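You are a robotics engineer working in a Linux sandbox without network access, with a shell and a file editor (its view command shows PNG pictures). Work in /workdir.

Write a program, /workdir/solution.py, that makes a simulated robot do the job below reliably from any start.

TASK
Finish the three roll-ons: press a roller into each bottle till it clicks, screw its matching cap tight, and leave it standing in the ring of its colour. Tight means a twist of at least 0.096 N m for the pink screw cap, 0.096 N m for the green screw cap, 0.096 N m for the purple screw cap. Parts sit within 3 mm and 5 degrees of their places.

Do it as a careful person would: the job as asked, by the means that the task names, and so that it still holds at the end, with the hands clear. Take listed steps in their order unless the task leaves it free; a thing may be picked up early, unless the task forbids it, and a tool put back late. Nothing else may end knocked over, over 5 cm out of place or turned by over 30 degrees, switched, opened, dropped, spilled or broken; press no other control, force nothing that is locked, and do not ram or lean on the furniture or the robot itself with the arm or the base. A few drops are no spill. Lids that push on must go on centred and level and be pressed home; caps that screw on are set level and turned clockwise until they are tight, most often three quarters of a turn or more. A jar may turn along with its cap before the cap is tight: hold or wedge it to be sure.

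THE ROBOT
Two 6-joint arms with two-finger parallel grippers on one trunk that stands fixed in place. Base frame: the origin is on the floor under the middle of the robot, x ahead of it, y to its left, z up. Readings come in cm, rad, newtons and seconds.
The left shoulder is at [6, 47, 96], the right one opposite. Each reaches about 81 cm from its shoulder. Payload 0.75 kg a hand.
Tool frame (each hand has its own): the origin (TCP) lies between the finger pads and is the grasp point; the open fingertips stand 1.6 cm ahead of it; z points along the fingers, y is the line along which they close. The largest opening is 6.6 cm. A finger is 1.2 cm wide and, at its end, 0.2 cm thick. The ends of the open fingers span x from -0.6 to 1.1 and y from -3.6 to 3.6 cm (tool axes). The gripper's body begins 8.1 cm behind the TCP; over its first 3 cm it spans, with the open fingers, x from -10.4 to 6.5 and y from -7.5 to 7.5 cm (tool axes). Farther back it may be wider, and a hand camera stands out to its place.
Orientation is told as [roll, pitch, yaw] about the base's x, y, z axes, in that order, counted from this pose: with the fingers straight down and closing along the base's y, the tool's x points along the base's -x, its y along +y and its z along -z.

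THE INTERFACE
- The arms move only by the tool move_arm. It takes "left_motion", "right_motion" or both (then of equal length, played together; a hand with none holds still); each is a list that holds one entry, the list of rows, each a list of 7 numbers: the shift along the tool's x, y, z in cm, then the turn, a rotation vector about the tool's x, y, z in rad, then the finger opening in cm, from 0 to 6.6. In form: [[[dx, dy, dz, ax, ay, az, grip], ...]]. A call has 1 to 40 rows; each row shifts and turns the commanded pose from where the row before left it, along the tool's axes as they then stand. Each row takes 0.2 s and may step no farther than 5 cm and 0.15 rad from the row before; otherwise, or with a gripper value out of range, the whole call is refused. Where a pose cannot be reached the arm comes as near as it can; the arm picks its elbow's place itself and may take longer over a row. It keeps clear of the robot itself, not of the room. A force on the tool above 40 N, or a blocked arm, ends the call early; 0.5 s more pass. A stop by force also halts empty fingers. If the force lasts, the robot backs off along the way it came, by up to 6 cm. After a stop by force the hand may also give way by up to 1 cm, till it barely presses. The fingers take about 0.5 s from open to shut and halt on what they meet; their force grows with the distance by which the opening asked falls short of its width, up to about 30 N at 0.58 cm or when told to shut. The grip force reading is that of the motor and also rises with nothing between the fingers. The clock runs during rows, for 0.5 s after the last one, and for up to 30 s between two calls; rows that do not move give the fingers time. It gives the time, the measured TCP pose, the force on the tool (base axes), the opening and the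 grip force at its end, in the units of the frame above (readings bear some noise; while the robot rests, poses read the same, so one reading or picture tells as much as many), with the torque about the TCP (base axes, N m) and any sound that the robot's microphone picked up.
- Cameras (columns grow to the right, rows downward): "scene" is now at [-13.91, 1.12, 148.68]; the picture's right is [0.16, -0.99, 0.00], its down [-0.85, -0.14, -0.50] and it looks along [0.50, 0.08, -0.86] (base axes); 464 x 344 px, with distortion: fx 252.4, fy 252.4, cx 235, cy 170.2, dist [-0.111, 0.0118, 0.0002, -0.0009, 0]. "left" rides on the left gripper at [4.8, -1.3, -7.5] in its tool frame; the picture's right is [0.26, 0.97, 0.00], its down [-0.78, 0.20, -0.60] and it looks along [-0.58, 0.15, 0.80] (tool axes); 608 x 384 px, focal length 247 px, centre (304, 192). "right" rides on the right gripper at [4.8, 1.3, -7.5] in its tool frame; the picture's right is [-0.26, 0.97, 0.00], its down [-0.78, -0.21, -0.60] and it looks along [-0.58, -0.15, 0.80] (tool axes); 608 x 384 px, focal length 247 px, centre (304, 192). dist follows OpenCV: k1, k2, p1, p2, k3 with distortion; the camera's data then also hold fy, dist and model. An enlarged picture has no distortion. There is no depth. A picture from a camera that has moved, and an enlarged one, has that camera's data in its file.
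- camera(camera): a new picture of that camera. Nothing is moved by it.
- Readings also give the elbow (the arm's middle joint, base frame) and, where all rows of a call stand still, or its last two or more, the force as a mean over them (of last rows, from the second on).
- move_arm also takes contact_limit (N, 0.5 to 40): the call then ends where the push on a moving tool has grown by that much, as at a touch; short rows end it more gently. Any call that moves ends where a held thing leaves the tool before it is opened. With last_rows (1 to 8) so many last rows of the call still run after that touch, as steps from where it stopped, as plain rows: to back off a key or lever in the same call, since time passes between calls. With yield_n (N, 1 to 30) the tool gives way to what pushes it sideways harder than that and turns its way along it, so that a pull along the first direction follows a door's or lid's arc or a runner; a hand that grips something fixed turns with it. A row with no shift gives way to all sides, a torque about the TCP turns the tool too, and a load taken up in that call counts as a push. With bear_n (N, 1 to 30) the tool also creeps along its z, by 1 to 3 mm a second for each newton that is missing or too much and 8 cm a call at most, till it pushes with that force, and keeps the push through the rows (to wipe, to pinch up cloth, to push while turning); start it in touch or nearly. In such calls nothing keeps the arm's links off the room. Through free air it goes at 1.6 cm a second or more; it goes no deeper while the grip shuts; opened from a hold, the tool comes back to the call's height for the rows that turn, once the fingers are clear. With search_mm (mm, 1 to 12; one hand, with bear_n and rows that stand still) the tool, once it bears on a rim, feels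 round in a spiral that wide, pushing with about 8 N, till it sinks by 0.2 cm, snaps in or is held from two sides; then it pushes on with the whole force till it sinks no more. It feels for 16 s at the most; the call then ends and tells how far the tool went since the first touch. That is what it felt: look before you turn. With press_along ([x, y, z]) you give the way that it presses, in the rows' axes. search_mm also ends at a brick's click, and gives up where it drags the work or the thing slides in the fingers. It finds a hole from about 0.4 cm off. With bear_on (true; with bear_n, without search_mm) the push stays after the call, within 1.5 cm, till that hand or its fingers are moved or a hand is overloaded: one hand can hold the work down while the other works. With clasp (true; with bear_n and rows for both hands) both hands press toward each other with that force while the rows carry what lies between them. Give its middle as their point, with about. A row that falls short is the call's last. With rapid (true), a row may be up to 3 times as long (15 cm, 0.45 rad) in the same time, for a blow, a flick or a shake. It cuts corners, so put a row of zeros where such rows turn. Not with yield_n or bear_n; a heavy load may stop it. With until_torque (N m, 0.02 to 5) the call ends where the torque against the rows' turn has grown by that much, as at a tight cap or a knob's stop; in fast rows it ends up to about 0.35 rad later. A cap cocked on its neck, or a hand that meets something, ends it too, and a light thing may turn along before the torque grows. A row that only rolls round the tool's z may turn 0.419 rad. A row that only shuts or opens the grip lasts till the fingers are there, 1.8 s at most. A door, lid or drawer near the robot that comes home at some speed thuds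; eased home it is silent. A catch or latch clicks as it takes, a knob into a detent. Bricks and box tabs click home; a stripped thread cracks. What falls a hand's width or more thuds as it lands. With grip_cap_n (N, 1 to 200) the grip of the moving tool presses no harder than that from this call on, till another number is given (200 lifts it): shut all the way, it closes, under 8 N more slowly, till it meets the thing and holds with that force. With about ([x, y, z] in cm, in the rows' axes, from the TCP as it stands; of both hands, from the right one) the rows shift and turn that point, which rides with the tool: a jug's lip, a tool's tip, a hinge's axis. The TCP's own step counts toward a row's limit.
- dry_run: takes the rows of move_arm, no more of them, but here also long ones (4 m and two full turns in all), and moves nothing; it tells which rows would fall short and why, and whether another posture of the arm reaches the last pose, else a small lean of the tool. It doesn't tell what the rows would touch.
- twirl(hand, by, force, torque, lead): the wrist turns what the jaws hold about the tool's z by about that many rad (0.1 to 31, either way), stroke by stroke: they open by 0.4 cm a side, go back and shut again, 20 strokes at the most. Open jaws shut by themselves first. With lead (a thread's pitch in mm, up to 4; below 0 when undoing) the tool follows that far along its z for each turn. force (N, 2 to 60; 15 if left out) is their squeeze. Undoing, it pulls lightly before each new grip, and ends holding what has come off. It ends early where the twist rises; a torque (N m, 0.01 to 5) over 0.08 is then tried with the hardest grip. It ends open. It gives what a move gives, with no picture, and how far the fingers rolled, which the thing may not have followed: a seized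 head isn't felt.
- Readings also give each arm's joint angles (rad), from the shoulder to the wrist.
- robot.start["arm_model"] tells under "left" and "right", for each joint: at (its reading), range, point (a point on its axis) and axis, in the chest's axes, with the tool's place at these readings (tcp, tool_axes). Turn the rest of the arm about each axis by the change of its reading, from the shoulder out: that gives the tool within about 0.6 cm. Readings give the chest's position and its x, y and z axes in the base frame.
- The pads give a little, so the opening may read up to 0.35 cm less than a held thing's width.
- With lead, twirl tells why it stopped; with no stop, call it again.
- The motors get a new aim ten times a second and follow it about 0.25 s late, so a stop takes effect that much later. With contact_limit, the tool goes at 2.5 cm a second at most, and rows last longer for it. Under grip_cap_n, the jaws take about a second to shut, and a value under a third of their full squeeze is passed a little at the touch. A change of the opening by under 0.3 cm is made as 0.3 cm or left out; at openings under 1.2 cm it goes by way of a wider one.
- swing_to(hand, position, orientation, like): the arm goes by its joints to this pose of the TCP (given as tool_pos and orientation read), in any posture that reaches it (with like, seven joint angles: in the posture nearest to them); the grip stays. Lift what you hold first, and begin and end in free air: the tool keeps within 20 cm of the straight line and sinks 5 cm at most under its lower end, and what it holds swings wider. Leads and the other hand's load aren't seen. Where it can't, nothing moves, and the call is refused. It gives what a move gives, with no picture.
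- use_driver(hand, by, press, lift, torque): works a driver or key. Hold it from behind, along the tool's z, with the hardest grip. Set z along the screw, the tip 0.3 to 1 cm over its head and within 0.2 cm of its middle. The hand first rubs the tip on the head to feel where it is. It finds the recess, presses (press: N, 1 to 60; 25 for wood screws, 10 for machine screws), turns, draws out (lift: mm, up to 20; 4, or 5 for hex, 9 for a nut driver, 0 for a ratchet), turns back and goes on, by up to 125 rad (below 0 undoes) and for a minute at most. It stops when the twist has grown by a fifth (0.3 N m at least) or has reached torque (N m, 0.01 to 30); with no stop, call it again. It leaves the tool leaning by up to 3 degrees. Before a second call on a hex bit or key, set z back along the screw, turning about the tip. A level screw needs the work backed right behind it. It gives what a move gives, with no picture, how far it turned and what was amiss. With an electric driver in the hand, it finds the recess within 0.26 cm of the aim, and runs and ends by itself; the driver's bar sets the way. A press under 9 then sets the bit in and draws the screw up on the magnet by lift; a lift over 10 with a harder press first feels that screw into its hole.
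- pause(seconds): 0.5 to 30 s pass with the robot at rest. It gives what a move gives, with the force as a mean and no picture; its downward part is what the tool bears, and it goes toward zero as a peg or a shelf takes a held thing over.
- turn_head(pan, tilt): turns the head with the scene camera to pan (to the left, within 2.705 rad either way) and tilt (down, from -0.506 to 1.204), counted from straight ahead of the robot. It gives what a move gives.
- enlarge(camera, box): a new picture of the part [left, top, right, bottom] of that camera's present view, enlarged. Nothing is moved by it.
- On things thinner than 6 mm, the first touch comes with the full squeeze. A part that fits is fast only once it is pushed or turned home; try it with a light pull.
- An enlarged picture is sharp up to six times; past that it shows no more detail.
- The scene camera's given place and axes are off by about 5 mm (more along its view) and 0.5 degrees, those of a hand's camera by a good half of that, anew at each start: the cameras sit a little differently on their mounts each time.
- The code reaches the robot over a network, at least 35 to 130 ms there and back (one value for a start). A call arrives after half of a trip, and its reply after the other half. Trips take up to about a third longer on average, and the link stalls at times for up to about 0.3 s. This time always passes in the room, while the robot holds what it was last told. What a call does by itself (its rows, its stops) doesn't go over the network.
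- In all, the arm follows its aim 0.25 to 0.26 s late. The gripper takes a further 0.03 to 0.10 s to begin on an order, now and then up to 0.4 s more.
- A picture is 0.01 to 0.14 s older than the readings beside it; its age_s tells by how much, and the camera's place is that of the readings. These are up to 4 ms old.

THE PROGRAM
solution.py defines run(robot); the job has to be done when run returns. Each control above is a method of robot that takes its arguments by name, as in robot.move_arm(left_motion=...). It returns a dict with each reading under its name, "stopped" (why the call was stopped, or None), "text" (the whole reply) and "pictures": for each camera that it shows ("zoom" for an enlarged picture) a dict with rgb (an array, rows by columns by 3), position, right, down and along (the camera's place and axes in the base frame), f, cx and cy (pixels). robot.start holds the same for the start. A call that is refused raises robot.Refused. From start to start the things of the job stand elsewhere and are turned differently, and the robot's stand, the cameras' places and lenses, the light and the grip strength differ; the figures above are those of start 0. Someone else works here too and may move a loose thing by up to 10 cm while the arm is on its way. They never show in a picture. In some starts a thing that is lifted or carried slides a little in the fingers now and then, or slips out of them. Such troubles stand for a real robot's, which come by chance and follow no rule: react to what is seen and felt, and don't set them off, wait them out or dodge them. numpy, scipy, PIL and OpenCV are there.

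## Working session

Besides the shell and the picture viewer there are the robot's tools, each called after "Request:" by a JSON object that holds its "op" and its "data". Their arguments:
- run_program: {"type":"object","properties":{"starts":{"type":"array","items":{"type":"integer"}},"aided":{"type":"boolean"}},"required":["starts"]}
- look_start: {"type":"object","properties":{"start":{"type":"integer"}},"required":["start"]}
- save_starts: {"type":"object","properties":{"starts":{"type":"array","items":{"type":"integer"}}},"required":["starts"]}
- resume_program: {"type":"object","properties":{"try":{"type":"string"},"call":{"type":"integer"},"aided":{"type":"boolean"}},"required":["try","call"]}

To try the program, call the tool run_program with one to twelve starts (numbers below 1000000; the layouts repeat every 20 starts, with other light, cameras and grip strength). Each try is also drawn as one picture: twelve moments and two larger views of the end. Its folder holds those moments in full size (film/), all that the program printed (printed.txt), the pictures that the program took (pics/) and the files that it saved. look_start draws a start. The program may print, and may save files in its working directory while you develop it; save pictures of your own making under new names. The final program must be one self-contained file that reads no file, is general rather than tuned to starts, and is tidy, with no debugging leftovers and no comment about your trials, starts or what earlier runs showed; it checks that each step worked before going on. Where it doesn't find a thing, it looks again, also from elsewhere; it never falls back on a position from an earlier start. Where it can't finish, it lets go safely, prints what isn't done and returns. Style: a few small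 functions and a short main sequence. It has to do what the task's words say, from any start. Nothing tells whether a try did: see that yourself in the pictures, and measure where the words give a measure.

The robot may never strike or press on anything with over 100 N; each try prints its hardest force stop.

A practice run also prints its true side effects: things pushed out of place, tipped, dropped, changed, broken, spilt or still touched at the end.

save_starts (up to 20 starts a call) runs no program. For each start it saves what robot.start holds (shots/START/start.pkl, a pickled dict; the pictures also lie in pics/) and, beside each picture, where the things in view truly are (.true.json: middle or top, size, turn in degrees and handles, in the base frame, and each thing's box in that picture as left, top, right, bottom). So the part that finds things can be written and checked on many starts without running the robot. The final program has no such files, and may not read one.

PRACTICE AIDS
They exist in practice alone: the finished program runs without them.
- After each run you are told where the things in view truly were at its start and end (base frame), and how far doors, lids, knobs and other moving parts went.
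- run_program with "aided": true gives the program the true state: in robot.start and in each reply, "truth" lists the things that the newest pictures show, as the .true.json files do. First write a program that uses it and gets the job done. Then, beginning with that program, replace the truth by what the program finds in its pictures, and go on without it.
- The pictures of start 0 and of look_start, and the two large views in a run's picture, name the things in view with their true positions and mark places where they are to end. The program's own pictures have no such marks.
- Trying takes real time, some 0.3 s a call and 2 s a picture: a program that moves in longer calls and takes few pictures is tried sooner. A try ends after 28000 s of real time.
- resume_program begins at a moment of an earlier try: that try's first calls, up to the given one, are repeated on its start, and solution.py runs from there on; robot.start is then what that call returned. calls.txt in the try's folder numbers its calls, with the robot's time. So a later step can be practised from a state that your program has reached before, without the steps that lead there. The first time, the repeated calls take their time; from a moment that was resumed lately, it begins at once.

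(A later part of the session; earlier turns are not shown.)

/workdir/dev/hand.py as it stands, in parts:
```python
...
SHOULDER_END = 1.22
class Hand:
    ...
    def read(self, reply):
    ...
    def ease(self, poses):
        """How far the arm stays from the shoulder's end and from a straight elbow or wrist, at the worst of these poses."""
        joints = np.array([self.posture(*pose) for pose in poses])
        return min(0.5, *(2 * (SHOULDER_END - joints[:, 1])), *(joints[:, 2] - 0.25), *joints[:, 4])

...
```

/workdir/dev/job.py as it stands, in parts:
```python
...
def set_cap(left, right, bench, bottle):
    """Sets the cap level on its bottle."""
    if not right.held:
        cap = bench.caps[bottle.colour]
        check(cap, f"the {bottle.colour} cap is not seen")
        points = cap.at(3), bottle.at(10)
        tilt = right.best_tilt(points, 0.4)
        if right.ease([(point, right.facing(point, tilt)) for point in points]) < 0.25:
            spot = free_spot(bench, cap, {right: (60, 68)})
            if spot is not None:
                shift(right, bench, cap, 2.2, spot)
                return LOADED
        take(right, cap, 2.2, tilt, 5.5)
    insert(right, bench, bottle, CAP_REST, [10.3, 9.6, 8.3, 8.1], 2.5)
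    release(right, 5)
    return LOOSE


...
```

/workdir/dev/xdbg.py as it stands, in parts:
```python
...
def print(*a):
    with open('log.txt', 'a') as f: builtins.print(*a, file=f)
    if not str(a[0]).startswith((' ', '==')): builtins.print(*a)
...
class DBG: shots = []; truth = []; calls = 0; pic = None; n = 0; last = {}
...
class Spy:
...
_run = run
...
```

```bash
cd /workdir && cat dev/xdbg.py && cat tmp/r3.py && cat build.sh
```

```text
import pickle, time
np.set_printoptions(precision=2, suppress=True, linewidth=200)
import builtins
def print(*a):
    with open('log.txt', 'a') as f: builtins.print(*a, file=f)
    if not str(a[0]).startswith((' ', '==')): builtins.print(*a)
KEYS = ('time_s', 'left_', 'right_', 'chest', 'head', 'left joints', 'right joints')
def extra(r): return ' | '.join(l for l in r['text'].split('\n') if not l.startswith(KEYS))
def show(h, tag=''):
    r = h.reply; s = h.side
    print('   ', tag, s[0], 't', r['time_s'], 'pos', h.pos, 'q', h.joints[[2, 4, 5]], 'lead', np.round(1000 * (h.told - h.joints)).astype(int), 'F', r[s + '_force'], 'Tz', r[s + '_wrist_torque'][2], 'op', h.opening, extra(r)[:200])
NAMES = {'purple': ('lavender', 'purple'), 'green': ('mint', 'green'), 'pink': ('rose', 'pink'), 'white': ('roller',)}
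class DBG: shots = []; truth = []; calls = 0; pic = None; n = 0; last = {}
def tshow(colour):
    for t in DBG.truth:
        if any(n in t['name'] for n in NAMES[colour]): print('        true', t['name'], t['centre'], 'yaw', t.get('yaw'), 'tilt', t.get('tilt'))
def sname(shape): return next(k for k, v in globals().items() if v is shape)
def dump(view, things, tag):
    ok, jpg = cv2.imencode('.png', view.rgb.astype(np.uint8)[:, :, ::-1])
    pic = {k: v for k, v in view.picture.items() if k != 'rgb'}
    with open('shots.pkl', 'ab') as f: pickle.dump((tag, pic, jpg, view.cast, view.eye, np.packbits(view.free0), things, DBG.calls, DBG.truth), f)
    DBG.n += 1
def brief(t): return (sname(t.shape), t.colour, t.foot, t.axis, t.match)
class Spy:
    def __init__(self, robot): self.robot = robot; self.start = robot.start; self.Refused = robot.Refused
    def __getattr__(self, name):
        def call(**kw):
            r = getattr(self.robot, name)(**kw); DBG.calls += 1
            if r.get('pictures') and r.get('truth'): DBG.truth = r['truth']
            if 'time_s' in r and extra(r): print('    !', DBG.calls, name, 't', r['time_s'], extra(r)[:250])
            return r
        return call
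_vinit = View.__init__
def vinit(self, picture, cast, shift=0.0): _vinit(self, picture, cast, shift); self.picture, self.cast, self.log = picture, cast, []; self.free0 = self.free
View.__init__ = vinit
_look = Hand.look
def look(self, things, margin): v = _look(self, things, margin); v.free0 = v.free.copy(); v.hand = self; return v
Hand.look = look
_locate = View.locate
def locate(self, thing, within, rise, lean):
    t = _locate(self, thing, within, rise, lean); h = getattr(self, 'hand', None)
    if h:
        print('  #%d c%d' % (DBG.n, DBG.calls), h.side[0], sname(t.shape), t.colour, 'm %.2f' % t.match, 'foot', t.foot, 'ax', t.axis[:2], 'moved', t.foot - thing.foot, 'tool', (t.foot - h.pos) @ h.rot, *(('rel', (self.log[0].foot - t.foot) @ (turn(between(UP, t.axis)))) if self.log else ()))
        self.free0 = self.free.copy(); dump(self, [brief(t), brief(thing), within, rise, lean], h.side); self.log.append(t)
    return t
View.locate = locate
def wrap(name, after=None):
    f = globals()[name]
    def g(*a, **k):
        if not after: print('==', name, 'call', DBG.calls, 'cpu %.0f' % time.process_time(), *[x for x in a if isinstance(x, Thing)])
        r = f(*a, **k)
        if after: after(r, *a)
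        return r
    globals()[name] = g
for n in 'fit_roller press_roller shift set_cap screw_cap put_in_ring'.split(): wrap(n)
for n in 'grip lower carry wind_back release'.split(): wrap(n, lambda r, h, *a, n=n: show(h, n + ('' if r is None else ' %.2f' % r)))
def surveyed(b, *a):
    print('  #%d c%d survey level %.1f' % (DBG.n, DBG.calls, b.level), ' '.join('%s%s%s %.2f' % (sname(t.shape)[:3], t.colour[:2], np.round(t.foot[:2], 1), t.merit) for t in b.things))
    b.view.free0 = np.ones_like(b.view.free); dump(b.view, [brief(t) for t in b.things], 'scene')
    for t in DBG.truth:
        key = t['name'] if t['name'] != 'roller' else None
        now = (t['centre'], t.get('tilt'))
        if key and key in DBG.last and (np.linalg.norm(np.subtract(now[0], DBG.last[key][0])) > 0.25 or (now[1] or 0) > 2): print('        true', t['name'], t['centre'], 'yaw', t.get('yaw'), 'tilt', t.get('tilt'))
        DBG.last[key] = now
wrap('survey', surveyed)
_press = Hand.press
def press(self, pos, rot, force, **k): _press(self, pos, rot, force, **k); show(self, 'press %.0f' % np.linalg.norm(force))
Hand.press = press
def trace(*a):
    with open('trace.txt', 'a') as f: print(*a, file=f)
mr = lambda v: np.round(1000 * v).astype(int)
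_glide = Hand.glide
def glide(self, pos, rot, pace=1.0, **k):
    p0, l0, q0 = self.pos, self.told - self.joints, self.joints
    try: _glide(self, pos, rot, pace, **k)
    finally: trace('c%d' % DBG.calls, self.side[0], 'want', pos - p0, 'miss', self.pos - pos, 'tw', mr(turn_of(self.rot @ rot.T)), 'dq', mr(self.joints - q0), 'lead', mr(self.told - self.joints), 'sl', mr(self.slack[0, :3]), mr(self.slack[1, :3]), 'F', self.reply[self.side + '_force'], extra(self.reply)[:80])
Hand.glide = glide
_steer = Hand.steer
def steer(self, *goals, **k):
    small = len(goals) == 1 and abs(goals[0][5] - self.told[5] + 0.2) < 1e-6
    _steer(self, *goals, **k)
    if small: DBG.tw.append((self.twist, self.mate.twist, self.opening))
Hand.steer = steer
DBG.tw = []
def tightened(r, *a):
    t = np.array(DBG.tw); DBG.tw = []
    print('    tighten', r, len(t), 'D', ' '.join('%d' % round(100 * x) for x in t[:, 0] - t[:, 1]), '| L', ' '.join('%d' % round(100 * x) for x in t[-6:, 0]), '| op', t[-3:, 2])
wrap('tighten', tightened)
_lower = lower
def lower(h, depth):
    z = h.pos[2]; _lower(h, depth); print('    lowered %.2f of %.2f, short %.2f' % (z - h.pos[2], depth, depth - z + h.pos[2]))
_run = run
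def run(robot): _run(Spy(robot)); print('cpu %.0f' % time.process_time(), 'calls', DBG.calls)
exec(open('solution.py').read()); import pickle
np.set_printoptions(precision=2,suppress=True)
class Rb: start=pickle.load(open('shots/0/start.pkl','rb'))
L=Hand(Rb,'left'); R=Hand(Rb,'right')
for r in (54,58,62,66,70,72,73,74,75,76):
  for rb in (63.5,66.5):
    pts=[np.array([6+r,-47,77.9]),np.array([6+rb,-47,84.9])]; t=R.best_tilt(pts,.4)
    print(r,rb,'tilt %.2f ease %.2f'%(t,R.ease([(p,R.facing(p,t)) for p in pts])),*[R.posture(p,R.facing(p,t))[[1,2,4]] for p in pts])
#!/bin/bash
# ./build.sh [extra files]   (debug build: ./build.sh dev/xdbg.py)
cd /workdir; cat dev/head.py dev/vision.py dev/shapes.py dev/bench.py dev/hand.py dev/job.py "$@" > solution.py; python -m pyflakes solution.py 2>/dev/null; python -c "import solution"
```

```bash
cd /workdir && python tmp/r3.py; cat dev/dbg.py; cat tmp/s.py; ls runs | tail -12; nproc; free -g | head -2
```

```text
54 63.5 tilt 0.40 ease 0.47 [0.67 1.6  0.47] [0.87 0.96 0.92]
54 66.5 tilt 0.43 ease 0.42 [0.67 1.63 0.42] [1.   0.71 1.  ]
58 63.5 tilt 0.40 ease 0.50 [0.78 1.38 0.58] [0.87 0.96 0.92]
58 66.5 tilt 0.46 ease 0.48 [0.76 1.44 0.48] [0.97 0.78 0.94]
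62 63.5 tilt 0.40 ease 0.50 [0.91 1.12 0.71] [0.87 0.96 0.92]
62 66.5 tilt 0.49 ease 0.50 [0.87 1.23 0.55] [0.94 0.84 0.87]
66 63.5 tilt 0.58 ease 0.49 [0.97 1.05 0.53] [0.76 1.22 0.58]
66 66.5 tilt 0.58 ease 0.49 [0.97 1.05 0.53] [0.88 0.99 0.69]
70 63.5 tilt 0.73 ease 0.28 [1.08 0.91 0.43] [0.72 1.38 0.32]
70 66.5 tilt 0.79 ease 0.31 [1.06 0.98 0.31] [0.8  1.25 0.31]
72 63.5 tilt 0.82 ease 0.16 [1.14 0.83 0.36] [0.7  1.45 0.17]
72 66.5 tilt 0.85 ease 0.18 [1.13 0.87 0.3 ] [0.79 1.3  0.2 ]
73 63.5 tilt 0.85 ease 0.08 [1.18 0.76 0.35] [0.7  1.48 0.12]
73 66.5 tilt 0.91 ease 0.10 [1.16 0.83 0.24] [0.78 1.35 0.1 ]
74 63.5 tilt 0.91 ease 0.01 [1.22 0.72 0.3 ] [0.69 1.52 0.02]
74 66.5 tilt 0.94 ease 0.03 [1.21 0.76 0.24] [0.78 1.37 0.05]
75 63.5 tilt 0.97 ease -0.08 [1.26 0.66 0.25] [ 0.7   1.56 -0.08]
75 66.5 tilt 0.97 ease -0.08 [1.26 0.66 0.25] [0.78 1.39 0.  ]
76 63.5 tilt 0.97 ease -0.24 [1.34 0.49 0.34] [ 0.7   1.56 -0.08]
76 66.5 tilt 0.97 ease -0.24 [1.34 0.49 0.34] [0.78 1.39 0.  ]
import pickle,json,glob,sys,os
np.set_printoptions(precision=2,suppress=True,linewidth=200)
def draw(v,things,z=2,pad=25,size=None,text='',whole=False):
    H,W=v.free.shape
    if whole or not things: lo,hi=np.array([0,0]),np.array([W,H])
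    else:
        us=np.vstack([v.outline(t)[1] for t in things])
        lo=np.clip(us.min(0)-pad,0,[W-10,H-10]).astype(int); hi=np.maximum(np.clip(us.max(0)+pad,0,[W,H]).astype(int),lo+10)
    if size: z=min(size[0]/(hi-lo)[0],size[1]/(hi-lo)[1])
    im=cv2.resize(v.rgb[lo[1]:hi[1],lo[0]:hi[0],::-1].astype(np.uint8),None,fx=z,fy=z,interpolation=cv2.INTER_CUBIC)
    for t in things:
        P,u,n,pa=v.outline(t); fr=v.sample(v.free,u)>0
        for a,b,c in zip((u-lo+.5)*z-.5,pa,fr): cv2.circle(im,tuple((a*16).astype(int)),12,(255,0,0) if not c else (0,255,255) if b else (0,0,255),-1,cv2.LINE_AA,4)
    if size:
        c=np.zeros((size[1],size[0],3),np.uint8); c[:min(size[1],im.shape[0]),:min(size[0],im.shape[1])]=im[:size[1],:size[0]]; im=c
    for i,l in enumerate(text.split('\n')): cv2.putText(im,l,(2,12+13*i),0,.42,(0,0,0),3); cv2.putText(im,l,(2,12+13*i),0,.42,(255,255,255),1)
    return im
def tile(ims,cols,out='tmp/a.png'):
    ims=list(ims)
    while len(ims)%cols: ims.append(np.zeros_like(ims[0]))
    cv2.imwrite(out,np.vstack([np.hstack(ims[i:i+cols]) for i in range(0,len(ims),cols)]))
def rundir(run): return glob.glob(f'runs/{run}')[0] if os.path.isdir(f'runs/{run}') else sorted(glob.glob(f'runs/{run}*'))[0]
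def records(run):
    out=[]
    with open(rundir(run)+'/shots.pkl','rb') as f:
        while True:
            try: out.append(pickle.load(f))
            except EOFError: return out
def mk(b):
    t=Thing(globals()[b[0]],*b[1:4]); t.match=b[4]; t.name=b[0]; return t
def shot(rec):
    tag,pic,png,cast,eye,free,things,call,truth=rec
    pic={**pic,'rgb':cv2.imdecode(png,1)[:,:,::-1].copy()}
    v=View(pic,cast); v.eye=eye; v.free=np.unpackbits(free)[:v.free.size].reshape(v.free.shape); v.tag=tag; v.call=call; v.truth=truth; v.pic=pic
    if tag=='scene': return v,[mk(b) for b in things]
    v.prior=mk(things[1]); v.args=things[2:]
    return v,[mk(things[0])]
for f in 'head vision shapes bench dbg'.split(): exec(open(f'dev/{f}.py').read())
# usage: s.py cols w h run:idx,idx-idx ...   (env W=1: whole picture)
cols,w,h=map(int,sys.argv[1:4]); ims=[]
for a in sys.argv[4:]:
    run,ix=a.split(':'); S=records(run); I=[]
    for x in ix.split(','): I+=range(int(x.split('-')[0]),min(len(S),int(x.split('-')[-1])+1))
    for i in I:
        v,T=shot(S[i]); ims.append(draw(v,T,size=(w,h),whole=bool(os.environ.get('W')),text=f'{run[4:]} #{i} '+' '.join('%s %.2f'%(t.name,t.match) for t in T[:2])))
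tile(ims,cols)
024_start0
025_start0
026_start21
026_start22
026_start23
026_start24
026_start25
026_start26
026_start27
026_start28
027_start21
028_start24
2
               total        used        free      shared  buff/cache   available
Mem:               3           0           3           0           0           3
```

```bash
cd /workdir && mkdir -p old/ctx5 && cp -r dev old/ctx5/dev_a && python - <<'E'
import re
p='dev/hand.py'; s=open(p).read()
s=s.replace("*(2 * (SHOULDER_END - joints[:, 1]))","*(5 * (SHOULDER_END - joints[:, 1]))")
open(p,'w').write(s)
p='dev/job.py'; s=open(p).read()
s=s.replace("for point in points]) < 0.25:","for point in points]) < 0.17:").replace("{right: (60, 68)}","{right: (55, 70)}")
open(p,'w').write(s)
E
./build.sh; python tmp/r3.py | tail -12; ./build.sh dev/xdbg.py
```

```text
70 63.5 tilt 0.64 ease 0.46 [1.13 0.77 0.61] [0.74 1.28 0.48]
70 66.5 tilt 0.67 ease 0.50 [1.11 0.82 0.54] [0.84 1.11 0.52]
72 63.5 tilt 0.76 ease 0.26 [1.17 0.74 0.48] [0.71 1.4  0.27]
72 66.5 tilt 0.79 ease 0.31 [1.15 0.79 0.41] [0.8  1.25 0.31]
73 63.5 tilt 0.82 ease 0.12 [1.2  0.71 0.42] [0.7  1.45 0.17]
73 66.5 tilt 0.85 ease 0.19 [1.18 0.76 0.35] [0.79 1.3  0.2 ]
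74 63.5 tilt 0.91 ease 0.02 [1.22 0.72 0.3 ] [0.69 1.52 0.02]
74 66.5 tilt 0.94 ease 0.05 [1.21 0.76 0.24] [0.78 1.37 0.05]
75 63.5 tilt 0.97 ease -0.19 [1.26 0.66 0.25] [ 0.7   1.56 -0.08]
75 66.5 tilt 0.97 ease -0.19 [1.26 0.66 0.25] [0.78 1.39 0.  ]
76 63.5 tilt 0.97 ease -0.61 [1.34 0.49 0.34] [ 0.7   1.56 -0.08]
76 66.5 tilt 0.97 ease -0.61 [1.34 0.49 0.34] [0.78 1.39 0.  ]
```

Request:
{"op": "run_program", "data": {"starts": [22,24,27,28,29,30], "aided": true}}

```text
start 22: the program crashed; ended at 13 s after 10 calls; force stops 0; side effects: none; picture: runs/029_start22/film.png
truly, at the start (base frame, cm): counter stand middle [56.0, -5.2, 76.2], turned -48.0 degrees; rose bottle middle [40.0, 16.1, 78.7], turned -48.0 degrees; mint bottle middle [47.8, 7.6, 78.7], turned -48.0 degrees; lavender bottle middle [39.1, 7.5, 78.7], turned -48.0 degrees; roller middle [29.6, 4.5, 76.4], turned -48.0 degrees; pink screw cap middle [63.4, -28.9, 76.6], turned -48.0 degrees; roller middle [33.3, 0.5, 76.4], turned -48.0 degrees; green screw cap middle [72.8, -23.7, 76.6], turned -48.0 degrees; roller middle [37.0, -3.6, 76.4], turned -48.0 degrees; purple screw cap middle [63.4, -20.1, 76.6], turned -48.0 degrees; roll-on kit board middle [53.4, -7.6, 74.9], turned -48.0 degrees
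truly, at the end (base frame, cm): counter stand middle [56.0, -5.2, 76.2], turned -48.0 degrees; rose bottle middle [40.0, 16.1, 78.7], turned -48.0 degrees; mint bottle middle [47.8, 7.6, 78.7], turned -48.0 degrees; lavender bottle middle [39.1, 7.5, 78.7], turned -48.0 degrees; roller middle [29.6, 4.5, 76.4], turned -48.0 degrees; pink screw cap middle [63.4, -28.9, 76.6], turned -48.0 degrees; roller middle [33.3, 0.5, 76.4], turned -48.0 degrees; green screw cap middle [72.8, -23.7, 76.6], turned -48.0 degrees; roller middle [37.0, -3.6, 76.4], turned -48.0 degrees; purple screw cap middle [63.4, -20.1, 76.6], turned -48.0 degrees; roll-on kit board middle [53.4, -7.6, 74.9], turned -48.0 degrees
Traceback (most recent call last):
  File "solution.py", line 989, in run
    def run(robot): _run(Spy(robot)); print('cpu %.0f' % time.process_time(), 'calls', DBG.calls)
                    ~~~~^^^^^^^^^^^^
  File "solution.py", line 886, in run
    states[colour] = advance(left, right, bench, colour, states[colour])
                     ~~~~~~~^^^^^^^^^^^^^^^^^^^^^^^^^^^^^^^^^^^^^^^^^^^^
  File "solution.py", line 861, in advance
    return step(left, right, bench, bottle)
  File "solution.py", line 947, in g
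    r = f(*a, **k)
  File "solution.py", line 747, in fit_roller
    take(left, roller, 1.1, left.best_tilt([roller.at(3), bottle.at(10)], 0.2), 3.8, pad=TIP)
    ~~~~^^^^^^^^^^^^^^^^^^^^^^^^^^^^^^^^^^^^^^^^^^^^^^^^^^^^^^^^^^^^^^^^^^^^^^^^^^^^^^^^^^^^^
  File "solution.py", line 631, in take
    stand_by(hand, thing.at(height), tilt, opening, roll)
    ~~~~~~~~^^^^^^^^^^^^^^^^^^^^^^^^^^^^^^^^^^^^^^^^^^^^^
  File "solution.py", line 620, in stand_by
    hand.glide(pos, rot, 2)
    ~~~~~~~~~~^^^^^^^^^^^^^
  File "solution.py", line 972, in glide
    finally: trace('c%d' % DBG.calls, self.side[0], 'want', pos - p0, 'miss', self.pos - pos, 'tw', mr(turn_of(self.rot @ rot.T)), 'dq', mr(self.joints - q0), 'lead', mr(self.told - self.joints), 'sl', mr(self.slack[0, :3]), mr(self.slack[1, :3]), 'F', self.reply[self.side + '_force'], extra(self.reply)[:80])
             ~~~~~^^^^^^^^^^^^^^^^^^^^^^^^^^^^^^^^^^^^^^^^^^^^^^^^^^^^^^^^^^^^^^^^^^^^^^^^^^^^^^^^^^^^^^^^^^^^^^^^^^^^^^^^^^^^^^^^^^^^^^^^^^^^^^^^^^^^^^^^^^^^^^^^^^^^^^^^^^^^^^^^^^^^^^^^^^^^^^^^^^^^^^^^^^^^^^^^^^^^^^^^^^^^^^^^^^^^^^^^^^^^^^^^^^^^^^^^^^^^^^^^^^^^^^^^^^^^^^^^^^^^^^^^^^^^^^^^^^^^^^^^^^^^^^^^^^^^
  File "solution.py", line 966, in trace
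    with open('trace.txt', 'a') as f: print(*a, file=f)
                                      ~~~~~^^^^^^^^^^^^
TypeError: print() got an unexpected keyword argument 'file'

start 24: the program crashed; ended at 13 s after 10 calls; force stops 0; side effects: none; picture: runs/029_start24/film.png
truly, at the start (base frame, cm): counter stand middle [55.3, -5.0, 76.2], turned -46.0 degrees; rose bottle middle [38.9, 15.9, 78.7], turned -46.0 degrees; mint bottle middle [46.8, 7.6, 78.7], turned -46.0 degrees; lavender bottle middle [38.1, 7.3, 78.7], turned -46.0 degrees; roller middle [28.7, 4.2, 76.4], turned -46.0 degrees; pink screw cap middle [63.2, -28.5, 76.6], turned -46.0 degrees; roller middle [32.4, 0.2, 76.4], turned -46.0 degrees; green screw cap middle [72.5, -23.1, 76.6], turned -46.0 degrees; roller middle [36.2, -3.8, 76.4], turned -46.0 degrees; purple screw cap middle [63.1, -19.7, 76.6], turned -46.0 degrees
truly, at the end (base frame, cm): counter stand middle [55.3, -5.0, 76.2], turned -46.0 degrees; rose bottle middle [38.9, 15.9, 78.7], turned -46.0 degrees; mint bottle middle [46.8, 7.6, 78.7], turned -46.0 degrees; lavender bottle middle [38.1, 7.3, 78.7], turned -46.0 degrees; roller middle [28.7, 4.2, 76.4], turned -46.0 degrees; pink screw cap middle [63.2, -28.5, 76.6], turned -46.0 degrees; roller middle [32.4, 0.2, 76.4], turned -46.0 degrees; green screw cap middle [72.5, -23.1, 76.6], turned -46.0 degrees; roller middle [36.2, -3.8, 76.4], turned -46.0 degrees; purple screw cap middle [63.1, -19.7, 76.6], turned -46.0 degrees; roll-on kit board middle [52.8, -7.4, 74.9], turned -46.0 degrees; roll-on leaflet middle [75.8, 15.6, 87.3], turned -51.0 degrees
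Traceback (most recent call last):
  File "solution.py", line 989, in run
    def run(robot): _run(Spy(robot)); print('cpu %.0f' % time.process_time(), 'calls', DBG.calls)
                    ~~~~^^^^^^^^^^^^
  File "solution.py", line 886, in run
    states[colour] = advance(left, right, bench, colour, states[colour])
                     ~~~~~~~^^^^^^^^^^^^^^^^^^^^^^^^^^^^^^^^^^^^^^^^^^^^
  File "solution.py", line 861, in advance
    return step(left, right, bench, bottle)
  File "solution.py", line 947, in g
    r = f(*a, **k)
  File "solution.py", line 747, in fit_roller
    take(left, roller, 1.1, left.best_tilt([roller.at(3), bottle.at(10)], 0.2), 3.8, pad=TIP)
    ~~~~^^^^^^^^^^^^^^^^^^^^^^^^^^^^^^^^^^^^^^^^^^^^^^^^^^^^^^^^^^^^^^^^^^^^^^^^^^^^^^^^^^^^^
  File "solution.py", line 631, in take
    stand_by(hand, thing.at(height), tilt, opening, roll)
    ~~~~~~~~^^^^^^^^^^^^^^^^^^^^^^^^^^^^^^^^^^^^^^^^^^^^^
  File "solution.py", line 620, in stand_by
    hand.glide(pos, rot, 2)
    ~~~~~~~~~~^^^^^^^^^^^^^
  File "solution.py", line 972, in glide
    finally: trace('c%d' % DBG.calls, self.side[0], 'want', pos - p0, 'miss', self.pos - pos, 'tw', mr(turn_of(self.rot @ rot.T)), 'dq', mr(self.joints - q0), 'lead', mr(self.told - self.joints), 'sl', mr(self.slack[0, :3]), mr(self.slack[1, :3]), 'F', self.reply[self.side + '_force'], extra(self.reply)[:80])
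             ~~~~~^^^^^^^^^^^^^^^^^^^^^^^^^^^^^^^^^^^^^^^^^^^^^^^^^^^^^^^^^^^^^^^^^^^^^^^^^^^^^^^^^^^^^^^^^^^^^^^^^^^^^^^^^^^^^^^^^^^^^^^^^^^^^^^^^^^^^^^^^^^^^^^^^^^^^^^^^^^^^^^^^^^^^^^^^^^^^^^^^^^^^^^^^^^^^^^^^^^^^^^^^^^^^^^^^^^^^^^^^^^^^^^^^^^^^^^^^^^^^^^^^^^^^^^^^^^^^^^^^^^^^^^^^^^^^^^^^^^^^^^^^^^^^^^^^^^^
  File "solution.py", line 966, in trace
    with open('trace.txt', 'a') as f: print(*a, file=f)
                                      ~~~~~^^^^^^^^^^^^
TypeError: print() got an unexpected keyword argument 'file'

start 27: the program crashed; ended at 13 s after 10 calls; force stops 0; side effects: none; picture: runs/029_start27/film.png
truly, at the start (base frame, cm): counter stand middle [56.8, -3.6, 76.2], turned -47.0 degrees; rose bottle middle [40.5, 17.4, 78.7], turned -47.0 degrees; mint bottle middle [48.3, 9.1, 78.7], turned -47.0 degrees; lavender bottle middle [39.6, 8.8, 78.7], turned -47.0 degrees; roller middle [30.2, 5.7, 76.4], turned -47.0 degrees; pink screw cap middle [64.5, -27.2, 76.6], turned -47.0 degrees; roller middle [34.0, 1.7, 76.4], turned -47.0 degrees; green screw cap middle [73.9, -21.8, 76.6], turned -47.0 degrees; roller middle [37.7, -2.3, 76.4], turned -47.0 degrees; purple screw cap middle [64.4, -18.3, 76.6], turned -47.0 degrees
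truly, at the end (base frame, cm): counter stand middle [56.8, -3.6, 76.2], turned -47.0 degrees; rose bottle middle [40.5, 17.4, 78.7], turned -47.0 degrees; mint bottle middle [48.3, 9.1, 78.7], turned -47.0 degrees; lavender bottle middle [39.6, 8.8, 78.7], turned -47.0 degrees; roller middle [30.2, 5.7, 76.4], turned -47.0 degrees; pink screw cap middle [64.5, -27.2, 76.6], turned -47.0 degrees; roller middle [34.0, 1.7, 76.4], turned -47.0 degrees; green screw cap middle [73.9, -21.8, 76.6], turned -47.0 degrees; roller middle [37.7, -2.3, 76.4], turned -47.0 degrees; purple screw cap middle [64.4, -18.3, 76.6], turned -47.0 degrees; roll-on kit board middle [54.2, -6.0, 74.9], turned -47.0 degrees
Traceback (most recent call last):
  File "solution.py", line 989, in run
    def run(robot): _run(Spy(robot)); print('cpu %.0f' % time.process_time(), 'calls', DBG.calls)
                    ~~~~^^^^^^^^^^^^
  File "solution.py", line 886, in run
    states[colour] = advance(left, right, bench, colour, states[colour])
                     ~~~~~~~^^^^^^^^^^^^^^^^^^^^^^^^^^^^^^^^^^^^^^^^^^^^
  File "solution.py", line 861, in advance
    return step(left, right, bench, bottle)
  File "solution.py", line 947, in g
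    r = f(*a, **k)
  File "solution.py", line 747, in fit_roller
    take(left, roller, 1.1, left.best_tilt([roller.at(3), bottle.at(10)], 0.2), 3.8, pad=TIP)
    ~~~~^^^^^^^^^^^^^^^^^^^^^^^^^^^^^^^^^^^^^^^^^^^^^^^^^^^^^^^^^^^^^^^^^^^^^^^^^^^^^^^^^^^^^
  File "solution.py", line 631, in take
    stand_by(hand, thing.at(height), tilt, opening, roll)
    ~~~~~~~~^^^^^^^^^^^^^^^^^^^^^^^^^^^^^^^^^^^^^^^^^^^^^
  File "solution.py", line 620, in stand_by
    hand.glide(pos, rot, 2)
    ~~~~~~~~~~^^^^^^^^^^^^^
  File "solution.py", line 972, in glide
    finally: trace('c%d' % DBG.calls, self.side[0], 'want', pos - p0, 'miss', self.pos - pos, 'tw', mr(turn_of(self.rot @ rot.T)), 'dq', mr(self.joints - q0), 'lead', mr(self.told - self.joints), 'sl', mr(self.slack[0, :3]), mr(self.slack[1, :3]), 'F', self.reply[self.side + '_force'], extra(self.reply)[:80])
             ~~~~~^^^^^^^^^^^^^^^^^^^^^^^^^^^^^^^^^^^^^^^^^^^^^^^^^^^^^^^^^^^^^^^^^^^^^^^^^^^^^^^^^^^^^^^^^^^^^^^^^^^^^^^^^^^^^^^^^^^^^^^^^^^^^^^^^^^^^^^^^^^^^^^^^^^^^^^^^^^^^^^^^^^^^^^^^^^^^^^^^^^^^^^^^^^^^^^^^^^^^^^^^^^^^^^^^^^^^^^^^^^^^^^^^^^^^^^^^^^^^^^^^^^^^^^^^^^^^^^^^^^^^^^^^^^^^^^^^^^^^^^^^^^^^^^^^^^^
  File "solution.py", line 966, in trace
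    with open('trace.txt', 'a') as f: print(*a, file=f)
                                      ~~~~~^^^^^^^^^^^^
TypeError: print() got an unexpected keyword argument 'file'

start 28: the program crashed; ended at 14 s after 10 calls; force stops 0; side effects: none; picture: runs/029_start28/film.png
truly, at the start (base frame, cm): counter stand middle [56.9, -3.9, 76.2], turned -47.0 degrees; rose bottle middle [40.8, 17.3, 78.7], turned -47.0 degrees; mint bottle middle [48.5, 8.9, 78.7], turned -47.0 degrees; lavender bottle middle [39.8, 8.7, 78.7], turned -47.0 degrees; roller middle [30.4, 5.7, 76.4], turned -47.0 degrees; pink screw cap middle [64.4, -27.5, 76.6], turned -47.0 degrees; roller middle [34.1, 1.7, 76.4], turned -47.0 degrees; green screw cap middle [73.8, -22.2, 76.6], turned -47.0 degrees; roller middle [37.8, -2.4, 76.4], turned -47.0 degrees; purple screw cap middle [64.4, -18.7, 76.6], turned -47.0 degrees; roll-on kit board middle [54.3, -6.2, 74.9], turned -47.0 degrees; roll-on leaflet middle [70.4, 24.8, 87.3], turned -42.0 degrees
truly, at the end (base frame, cm): counter stand middle [56.9, -3.9, 76.2], turned -47.0 degrees; rose bottle middle [40.8, 17.3, 78.7], turned -47.0 degrees; mint bottle middle [48.5, 8.9, 78.7], turned -47.0 degrees; lavender bottle middle [39.8, 8.7, 78.7], turned -47.0 degrees; roller middle [30.4, 5.7, 76.4], turned -47.0 degrees; pink screw cap middle [64.4, -27.5, 76.6], turned -47.0 degrees; roller middle [34.1, 1.7, 76.4], turned -47.0 degrees; green screw cap middle [73.8, -22.2, 76.6], turned -47.0 degrees; roller middle [37.8, -2.4, 76.4], turned -47.0 degrees; purple screw cap middle [64.4, -18.7, 76.6], turned -47.0 degrees; roll-on kit board middle [54.3, -6.2, 74.9], turned -47.0 degrees;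 roll-on leaflet middle [70.4, 24.8, 87.3], turned -42.0 degrees
Traceback (most recent call last):
  File "solution.py", line 989, in run
    def run(robot): _run(Spy(robot)); print('cpu %.0f' % time.process_time(), 'calls', DBG.calls)
                    ~~~~^^^^^^^^^^^^
  File "solution.py", line 886, in run
    states[colour] = advance(left, right, bench, colour, states[colour])
                     ~~~~~~~^^^^^^^^^^^^^^^^^^^^^^^^^^^^^^^^^^^^^^^^^^^^
  File "solution.py", line 861, in advance
    return step(left, right, bench, bottle)
  File "solution.py", line 947, in g
    r = f(*a, **k)
  File "solution.py", line 747, in fit_roller
    take(left, roller, 1.1, left.best_tilt([roller.at(3), bottle.at(10)], 0.2), 3.8, pad=TIP)
    ~~~~^^^^^^^^^^^^^^^^^^^^^^^^^^^^^^^^^^^^^^^^^^^^^^^^^^^^^^^^^^^^^^^^^^^^^^^^^^^^^^^^^^^^^
  File "solution.py", line 631, in take
    stand_by(hand, thing.at(height), tilt, opening, roll)
    ~~~~~~~~^^^^^^^^^^^^^^^^^^^^^^^^^^^^^^^^^^^^^^^^^^^^^
  File "solution.py", line 620, in stand_by
    hand.glide(pos, rot, 2)
    ~~~~~~~~~~^^^^^^^^^^^^^
  File "solution.py", line 972, in glide
    finally: trace('c%d' % DBG.calls, self.side[0], 'want', pos - p0, 'miss', self.pos - pos, 'tw', mr(turn_of(self.rot @ rot.T)), 'dq', mr(self.joints - q0), 'lead', mr(self.told - self.joints), 'sl', mr(self.slack[0, :3]), mr(self.slack[1, :3]), 'F', self.reply[self.side + '_force'], extra(self.reply)[:80])
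             ~~~~~^^^^^^^^^^^^^^^^^^^^^^^^^^^^^^^^^^^^^^^^^^^^^^^^^^^^^^^^^^^^^^^^^^^^^^^^^^^^^^^^^^^^^^^^^^^^^^^^^^^^^^^^^^^^^^^^^^^^^^^^^^^^^^^^^^^^^^^^^^^^^^^^^^^^^^^^^^^^^^^^^^^^^^^^^^^^^^^^^^^^^^^^^^^^^^^^^^^^^^^^^^^^^^^^^^^^^^^^^^^^^^^^^^^^^^^^^^^^^^^^^^^^^^^^^^^^^^^^^^^^^^^^^^^^^^^^^^^^^^^^^^^^^^^^^^^^
  File "solution.py", line 966, in trace
    with open('trace.txt', 'a') as f: print(*a, file=f)
                                      ~~~~~^^^^^^^^^^^^
TypeError: print() got an unexpected keyword argument 'file'

start 29: the program crashed; ended at 13 s after 10 calls; force stops 0; side effects: none; picture: runs/029_start29/film.png
truly, at the start (base frame, cm): counter stand middle [55.8, -5.1, 76.2], turned -46.0 degrees; rose bottle middle [39.2, 15.7, 78.7], turned -46.0 degrees; mint bottle middle [47.2, 7.4, 78.7], turned -46.0 degrees; lavender bottle middle [38.5, 7.1, 78.7], turned -46.0 degrees; roller middle [29.1, 3.8, 76.4], turned -46.0 degrees; pink screw cap middle [64.0, -28.5, 76.6], turned -46.0 degrees; roller middle [32.9, -0.1, 76.4], turned -46.0 degrees; green screw cap middle [73.3, -23.0, 76.6], turned -46.0 degrees; roller middle [36.8, -4.1, 76.4], turned -46.0 degrees; purple screw cap middle [63.8, -19.7, 76.6], turned -46.0 degrees; roll-on leaflet middle [73.4, 22.9, 87.3], turned -45.0 degrees; roll-on kit board middle [53.3, -7.5, 74.9], turned -46.0 degrees
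truly, at the end (base frame, cm): counter stand middle [55.8, -5.1, 76.2], turned -46.0 degrees; rose bottle middle [39.2, 15.7, 78.7], turned -46.0 degrees; mint bottle middle [47.2, 7.4, 78.7], turned -46.0 degrees; lavender bottle middle [38.5, 7.1, 78.7], turned -46.0 degrees; roller middle [29.1, 3.8, 76.4], turned -46.0 degrees; pink screw cap middle [64.0, -28.5, 76.6], turned -46.0 degrees; roller middle [32.9, -0.1, 76.4], turned -46.0 degrees; green screw cap middle [73.3, -23.0, 76.6], turned -46.0 degrees; roller middle [36.8, -4.1, 76.4], turned -46.0 degrees; purple screw cap middle [63.8, -19.7, 76.6], turned -46.0 degrees; roll-on kit board middle [53.3, -7.5, 74.9], turned -46.0 degrees; roll-on leaflet middle [73.4, 22.9, 87.3], turned -45.0 degrees
Traceback (most recent call last):
  File "solution.py", line 989, in run
    def run(robot): _run(Spy(robot)); print('cpu %.0f' % time.process_time(), 'calls', DBG.calls)
                    ~~~~^^^^^^^^^^^^
  File "solution.py", line 886, in run
    states[colour] = advance(left, right, bench, colour, states[colour])
                     ~~~~~~~^^^^^^^^^^^^^^^^^^^^^^^^^^^^^^^^^^^^^^^^^^^^
  File "solution.py", line 861, in advance
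    return step(left, right, bench, bottle)
  File "solution.py", line 947, in g
    r = f(*a, **k)
  File "solution.py", line 747, in fit_roller
    take(left, roller, 1.1, left.best_tilt([roller.at(3), bottle.at(10)], 0.2), 3.8, pad=TIP)
    ~~~~^^^^^^^^^^^^^^^^^^^^^^^^^^^^^^^^^^^^^^^^^^^^^^^^^^^^^^^^^^^^^^^^^^^^^^^^^^^^^^^^^^^^^
  File "solution.py", line 631, in take
    stand_by(hand, thing.at(height), tilt, opening, roll)
    ~~~~~~~~^^^^^^^^^^^^^^^^^^^^^^^^^^^^^^^^^^^^^^^^^^^^^
  File "solution.py", line 620, in stand_by
    hand.glide(pos, rot, 2)
    ~~~~~~~~~~^^^^^^^^^^^^^
  File "solution.py", line 972, in glide
    finally: trace('c%d' % DBG.calls, self.side[0], 'want', pos - p0, 'miss', self.pos - pos, 'tw', mr(turn_of(self.rot @ rot.T)), 'dq', mr(self.joints - q0), 'lead', mr(self.told - self.joints), 'sl', mr(self.slack[0, :3]), mr(self.slack[1, :3]), 'F', self.reply[self.side + '_force'], extra(self.reply)[:80])
             ~~~~~^^^^^^^^^^^^^^^^^^^^^^^^^^^^^^^^^^^^^^^^^^^^^^^^^^^^^^^^^^^^^^^^^^^^^^^^^^^^^^^^^^^^^^^^^^^^^^^^^^^^^^^^^^^^^^^^^^^^^^^^^^^^^^^^^^^^^^^^^^^^^^^^^^^^^^^^^^^^^^^^^^^^^^^^^^^^^^^^^^^^^^^^^^^^^^^^^^^^^^^^^^^^^^^^^^^^^^^^^^^^^^^^^^^^^^^^^^^^^^^^^^^^^^^^^^^^^^^^^^^^^^^^^^^^^^^^^^^^^^^^^^^^^^^^^^^^
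  File "solution.py", line 966, in trace
    with open('trace.txt', 'a') as f: print(*a, file=f)
                                      ~~~~~^^^^^^^^^^^^
TypeError: print() got an unexpected keyword argument 'file'

start 30: the program crashed; ended at 14 s after 10 calls; force stops 0; side effects: none; picture: runs/029_start30/film.png
truly, at the start (base frame, cm): counter stand middle [57.0, -5.1, 76.2], turned -46.0 degrees; rose bottle middle [40.3, 15.7, 78.7], turned -46.0 degrees; mint bottle middle [48.3, 7.4, 78.7], turned -46.0 degrees; lavender bottle middle [39.6, 7.0, 78.7], turned -46.0 degrees; roller middle [30.2, 3.8, 76.4], turned -46.0 degrees; pink screw cap middle [65.2, -28.5, 76.6], turned -46.0 degrees; roller middle [34.0, -0.2, 76.4], turned -46.0 degrees; green screw cap middle [74.4, -23.0, 76.6], turned -46.0 degrees; roller middle [37.9, -4.1, 76.4], turned -46.0 degrees; purple screw cap middle [64.9, -19.7, 76.6], turned -46.0 degrees; roll-on kit board middle [54.5, -7.5, 74.9], turned -46.0 degrees
truly, at the end (base frame, cm): counter stand middle [57.0, -5.1, 76.2], turned -46.0 degrees; rose bottle middle [40.3, 15.7, 78.7], turned -46.0 degrees; mint bottle middle [48.3, 7.4, 78.7], turned -46.0 degrees; lavender bottle middle [39.6, 7.0, 78.7], turned -46.0 degrees; roller middle [30.2, 3.8, 76.4], turned -46.0 degrees; pink screw cap middle [65.2, -28.5, 76.6], turned -46.0 degrees; roller middle [34.0, -0.2, 76.4], turned -46.0 degrees; green screw cap middle [74.4, -23.0, 76.6], turned -46.0 degrees; roller middle [37.9, -4.1, 76.4], turned -46.0 degrees; purple screw cap middle [64.9, -19.7, 76.6], turned -46.0 degrees; roll-on kit board middle [54.5, -7.5, 74.9], turned -46.0 degrees; roll-on leaflet middle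 [76.7, 16.6, 87.3], turned -38.0 degrees
Traceback (most recent call last):
  File "solution.py", line 989, in run
    def run(robot): _run(Spy(robot)); print('cpu %.0f' % time.process_time(), 'calls', DBG.calls)
                    ~~~~^^^^^^^^^^^^
  File "solution.py", line 886, in run
    states[colour] = advance(left, right, bench, colour, states[colour])
                     ~~~~~~~^^^^^^^^^^^^^^^^^^^^^^^^^^^^^^^^^^^^^^^^^^^^
  File "solution.py", line 861, in advance
    return step(left, right, bench, bottle)
  File "solution.py", line 947, in g
    r = f(*a, **k)
  File "solution.py", line 747, in fit_roller
    take(left, roller, 1.1, left.best_tilt([roller.at(3), bottle.at(10)], 0.2), 3.8, pad=TIP)
    ~~~~^^^^^^^^^^^^^^^^^^^^^^^^^^^^^^^^^^^^^^^^^^^^^^^^^^^^^^^^^^^^^^^^^^^^^^^^^^^^^^^^^^^^^
  File "solution.py", line 631, in take
    stand_by(hand, thing.at(height), tilt, opening, roll)
    ~~~~~~~~^^^^^^^^^^^^^^^^^^^^^^^^^^^^^^^^^^^^^^^^^^^^^
  File "solution.py", line 620, in stand_by
    hand.glide(pos, rot, 2)
    ~~~~~~~~~~^^^^^^^^^^^^^
  File "solution.py", line 972, in glide
    finally: trace('c%d' % DBG.calls, self.side[0], 'want', pos - p0, 'miss', self.pos - pos, 'tw', mr(turn_of(self.rot @ rot.T)), 'dq', mr(self.joints - q0), 'lead', mr(self.told - self.joints), 'sl', mr(self.slack[0, :3]), mr(self.slack[1, :3]), 'F', self.reply[self.side + '_force'], extra(self.reply)[:80])
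             ~~~~~^^^^^^^^^^^^^^^^^^^^^^^^^^^^^^^^^^^^^^^^^^^^^^^^^^^^^^^^^^^^^^^^^^^^^^^^^^^^^^^^^^^^^^^^^^^^^^^^^^^^^^^^^^^^^^^^^^^^^^^^^^^^^^^^^^^^^^^^^^^^^^^^^^^^^^^^^^^^^^^^^^^^^^^^^^^^^^^^^^^^^^^^^^^^^^^^^^^^^^^^^^^^^^^^^^^^^^^^^^^^^^^^^^^^^^^^^^^^^^^^^^^^^^^^^^^^^^^^^^^^^^^^^^^^^^^^^^^^^^^^^^^^^^^^^^^^
  File "solution.py", line 966, in trace
    with open('trace.txt', 'a') as f: print(*a, file=f)
                                      ~~~~~^^^^^^^^^^^^
TypeError: print() got an unexpected keyword argument 'file'
```

```bash
cd /workdir && rm -rf runs/029_* && python - <<'E'
p='dev/xdbg.py'; s=open(p).read()
s=s.replace("as f: print(*a, file=f)\nmr","as f: builtins.print(*a, file=f)\nmr")
s=s.replace("def run(robot): _run(Spy(robot)); print('cpu %.0f' % time.process_time(), 'calls', DBG.calls)",
"""def run(robot):
    import traceback
    try: _run(Spy(robot))
    except Exception as e:
        print('CRASH', repr(e)[:200], ' < '.join('%s:%d' % (f.name, f.lineno) for f in traceback.extract_tb(e.__traceback__)[::-1][:8]))
        print('  ', traceback.format_exc())
    print('cpu %.0f' % time.process_time(), 'calls', DBG.calls)""")
open(p,'w').write(s)
E
./build.sh dev/xdbg.py; tail -8 solution.py
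```

```text
_run = run
def run(robot):
    import traceback
    try: _run(Spy(robot))
    except Exception as e:
        print('CRASH', repr(e)[:200], ' < '.join('%s:%d' % (f.name, f.lineno) for f in traceback.extract_tb(e.__traceback__)[::-1][:8]))
        print('  ', traceback.format_exc())
    print('cpu %.0f' % time.process_time(), 'calls', DBG.calls)
```

Request:
{"op": "run_program", "data": {"starts": [24], "aided": true}}

```text
start 24: the program ran to its end; ended at 1158 s after 783 calls; force stops 0; side effects: none; picture: runs/030_start24/film.png
truly, at the start (base frame, cm): counter stand middle [55.3, -5.0, 76.2], turned -46.0 degrees; rose bottle middle [38.9, 15.9, 78.7], turned -46.0 degrees; mint bottle middle [46.8, 7.6, 78.7], turned -46.0 degrees; lavender bottle middle [38.1, 7.3, 78.7], turned -46.0 degrees; roller middle [28.7, 4.2, 76.4], turned -46.0 degrees; pink screw cap middle [63.2, -28.5, 76.6], turned -46.0 degrees; roller middle [32.4, 0.2, 76.4], turned -46.0 degrees; green screw cap middle [72.5, -23.1, 76.6], turned -46.0 degrees; roller middle [36.2, -3.8, 76.4], turned -46.0 degrees; purple screw cap middle [63.1, -19.7, 76.6], turned -46.0 degrees
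truly, at the end (base frame, cm): counter stand middle [55.9, -4.6, 76.2], turned -47.0 degrees; rose bottle middle [52.2, -0.7, 79.7], turned -82.0 degrees; mint bottle middle [55.9, -4.5, 79.7], turned -73.0 degrees; lavender bottle middle [59.6, -8.5, 79.7], turned -79.0 degrees; pink screw cap middle [52.2, -0.7, 84.1], turned 145.0 degrees; green screw cap middle [55.9, -4.5, 84.1], turned 151.0 degrees; roller middle [59.6, -8.5, 84.2], turned -72.0 degrees; purple screw cap middle [59.6, -8.5, 84.1], turned 141.0 degrees
cpu 108 calls 783
```

```bash
cd /workdir && grep -E "^==|tighten|lowered|Trouble|  !" runs/030_start24/log.txt | cut -c1-220
```

```text
== fit_roller call 5 cpu 2 the purple bottle
    lowered 0.92 of 1.45, short 0.53
    ! 59 move_arm t 80.8 heard: snap
== set_cap call 66 cpu 11 the purple bottle
    lowered 1.38 of 1.87, short 0.49
== screw_cap call 107 cpu 19 the purple bottle
    tighten True 18 D 9 5 15 5 10 8 5 10 5 8 6 6 14 8 10 13 22 37 | L 7 5 7 7 11 18 | op [2.73 2.73 2.73]
    lowered 2.01 of 4.00, short 1.99
== put_in_ring call 200 cpu 24 the purple bottle
    lowered 2.08 of 2.62, short 0.54
== fit_roller call 245 cpu 33 the pink bottle
    lowered 0.98 of 1.53, short 0.55
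    ! 285 move_arm t 418.9 heard: snap
== shift call 292 cpu 44 the pink bottle
    lowered 1.18 of 3.17, short 1.99
== set_cap call 319 cpu 48 the pink bottle
    lowered 1.20 of 1.73, short 0.53
== screw_cap call 376 cpu 58 the pink bottle
    tighten True 19 D 0 6 10 5 5 3 4 2 7 4 13 5 0 5 2 9 12 27 38 | L 2 0 2 9 16 20 | op [2.81 2.81 2.81]
    lowered 1.67 of 4.00, short 2.33
== put_in_ring call 471 cpu 65 the pink bottle
    lowered 1.94 of 2.52, short 0.58
== fit_roller call 513 cpu 73 the green bottle
    lowered 0.93 of 1.46, short 0.53
    ! 565 move_arm t 839.7 heard: snap
== shift call 572 cpu 83 the green bottle
    lowered 1.31 of 3.29, short 1.98
== set_cap call 602 cpu 87 the green bottle
    lowered 0.55 of 1.71, short 1.16
== screw_cap call 654 cpu 95 the green bottle
    tighten True 18 D 8 6 5 8 4 3 5 4 5 8 9 8 2 6 3 7 26 39 | L 2 5 1 6 15 20 | op [2.73 2.75 2.75]
    lowered 1.73 of 4.00, short 2.27
== put_in_ring call 738 cpu 100 the green bottle
    lowered 1.94 of 2.50, short 0.56
```

```bash
cd /workdir && cp -r dev old/ctx5/dev_b && awk '/== set_cap call 602/,/== screw_cap call 654/' runs/030_start24/log.txt | tail -9 | cut -c1-230
```

```text
  #156 c639 r LOADED green m 0.83 foot [40.9   9.07 74.94] ax [0.02 0.04] moved [-0.04 -0.03  0.07] tool [7.04 0.05 8.68] rel [0.05 0.   8.34]
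    lower r t 952.0 pos [41.    9.49 85.35] q [1.09 0.56 0.04] lead [ 3 -1  9 -1 -3  1] F [1.2, 1.7, 6.5] Tz 0.01 op 2.78 
    lowered 0.55 of 1.71, short 1.16
  #157 c647 r CAP green m 0.94 foot [40.87  9.35 81.98] ax [0.07 0.1 ] moved [-0.1  -0.14  0.02] tool [1.74 0.02 2.24]
  #158 c647 r LOADED green m 0.85 foot [40.84  9.08 74.93] ax [0.02 0.05] moved [-0.06  0.   -0.02] tool [ 6.15 -0.03  7.74] rel [-0.12 -0.11  7.05]
    release r t 958.6 pos [38.89  6.21 89.71] q [1.31 0.56 0.03] lead [  7 -49   3 -16  -2  18] F [5.1, 8.1, -1.1] Tz -0.01 op 4.97 
  #159 c654 survey level 75.0 TIGpu[60.3 -9.6] 0.51 LOOgr[41.   8.8] 0.47 TIGpi[53.  -1.5] 0.56 RINgr[55.6 -5.4] 0.25
        true green screw cap [40.9, 9.4, 83.5] yaw -11.0 tilt 0
== screw_cap call 654 cpu 95 the green bottle
```

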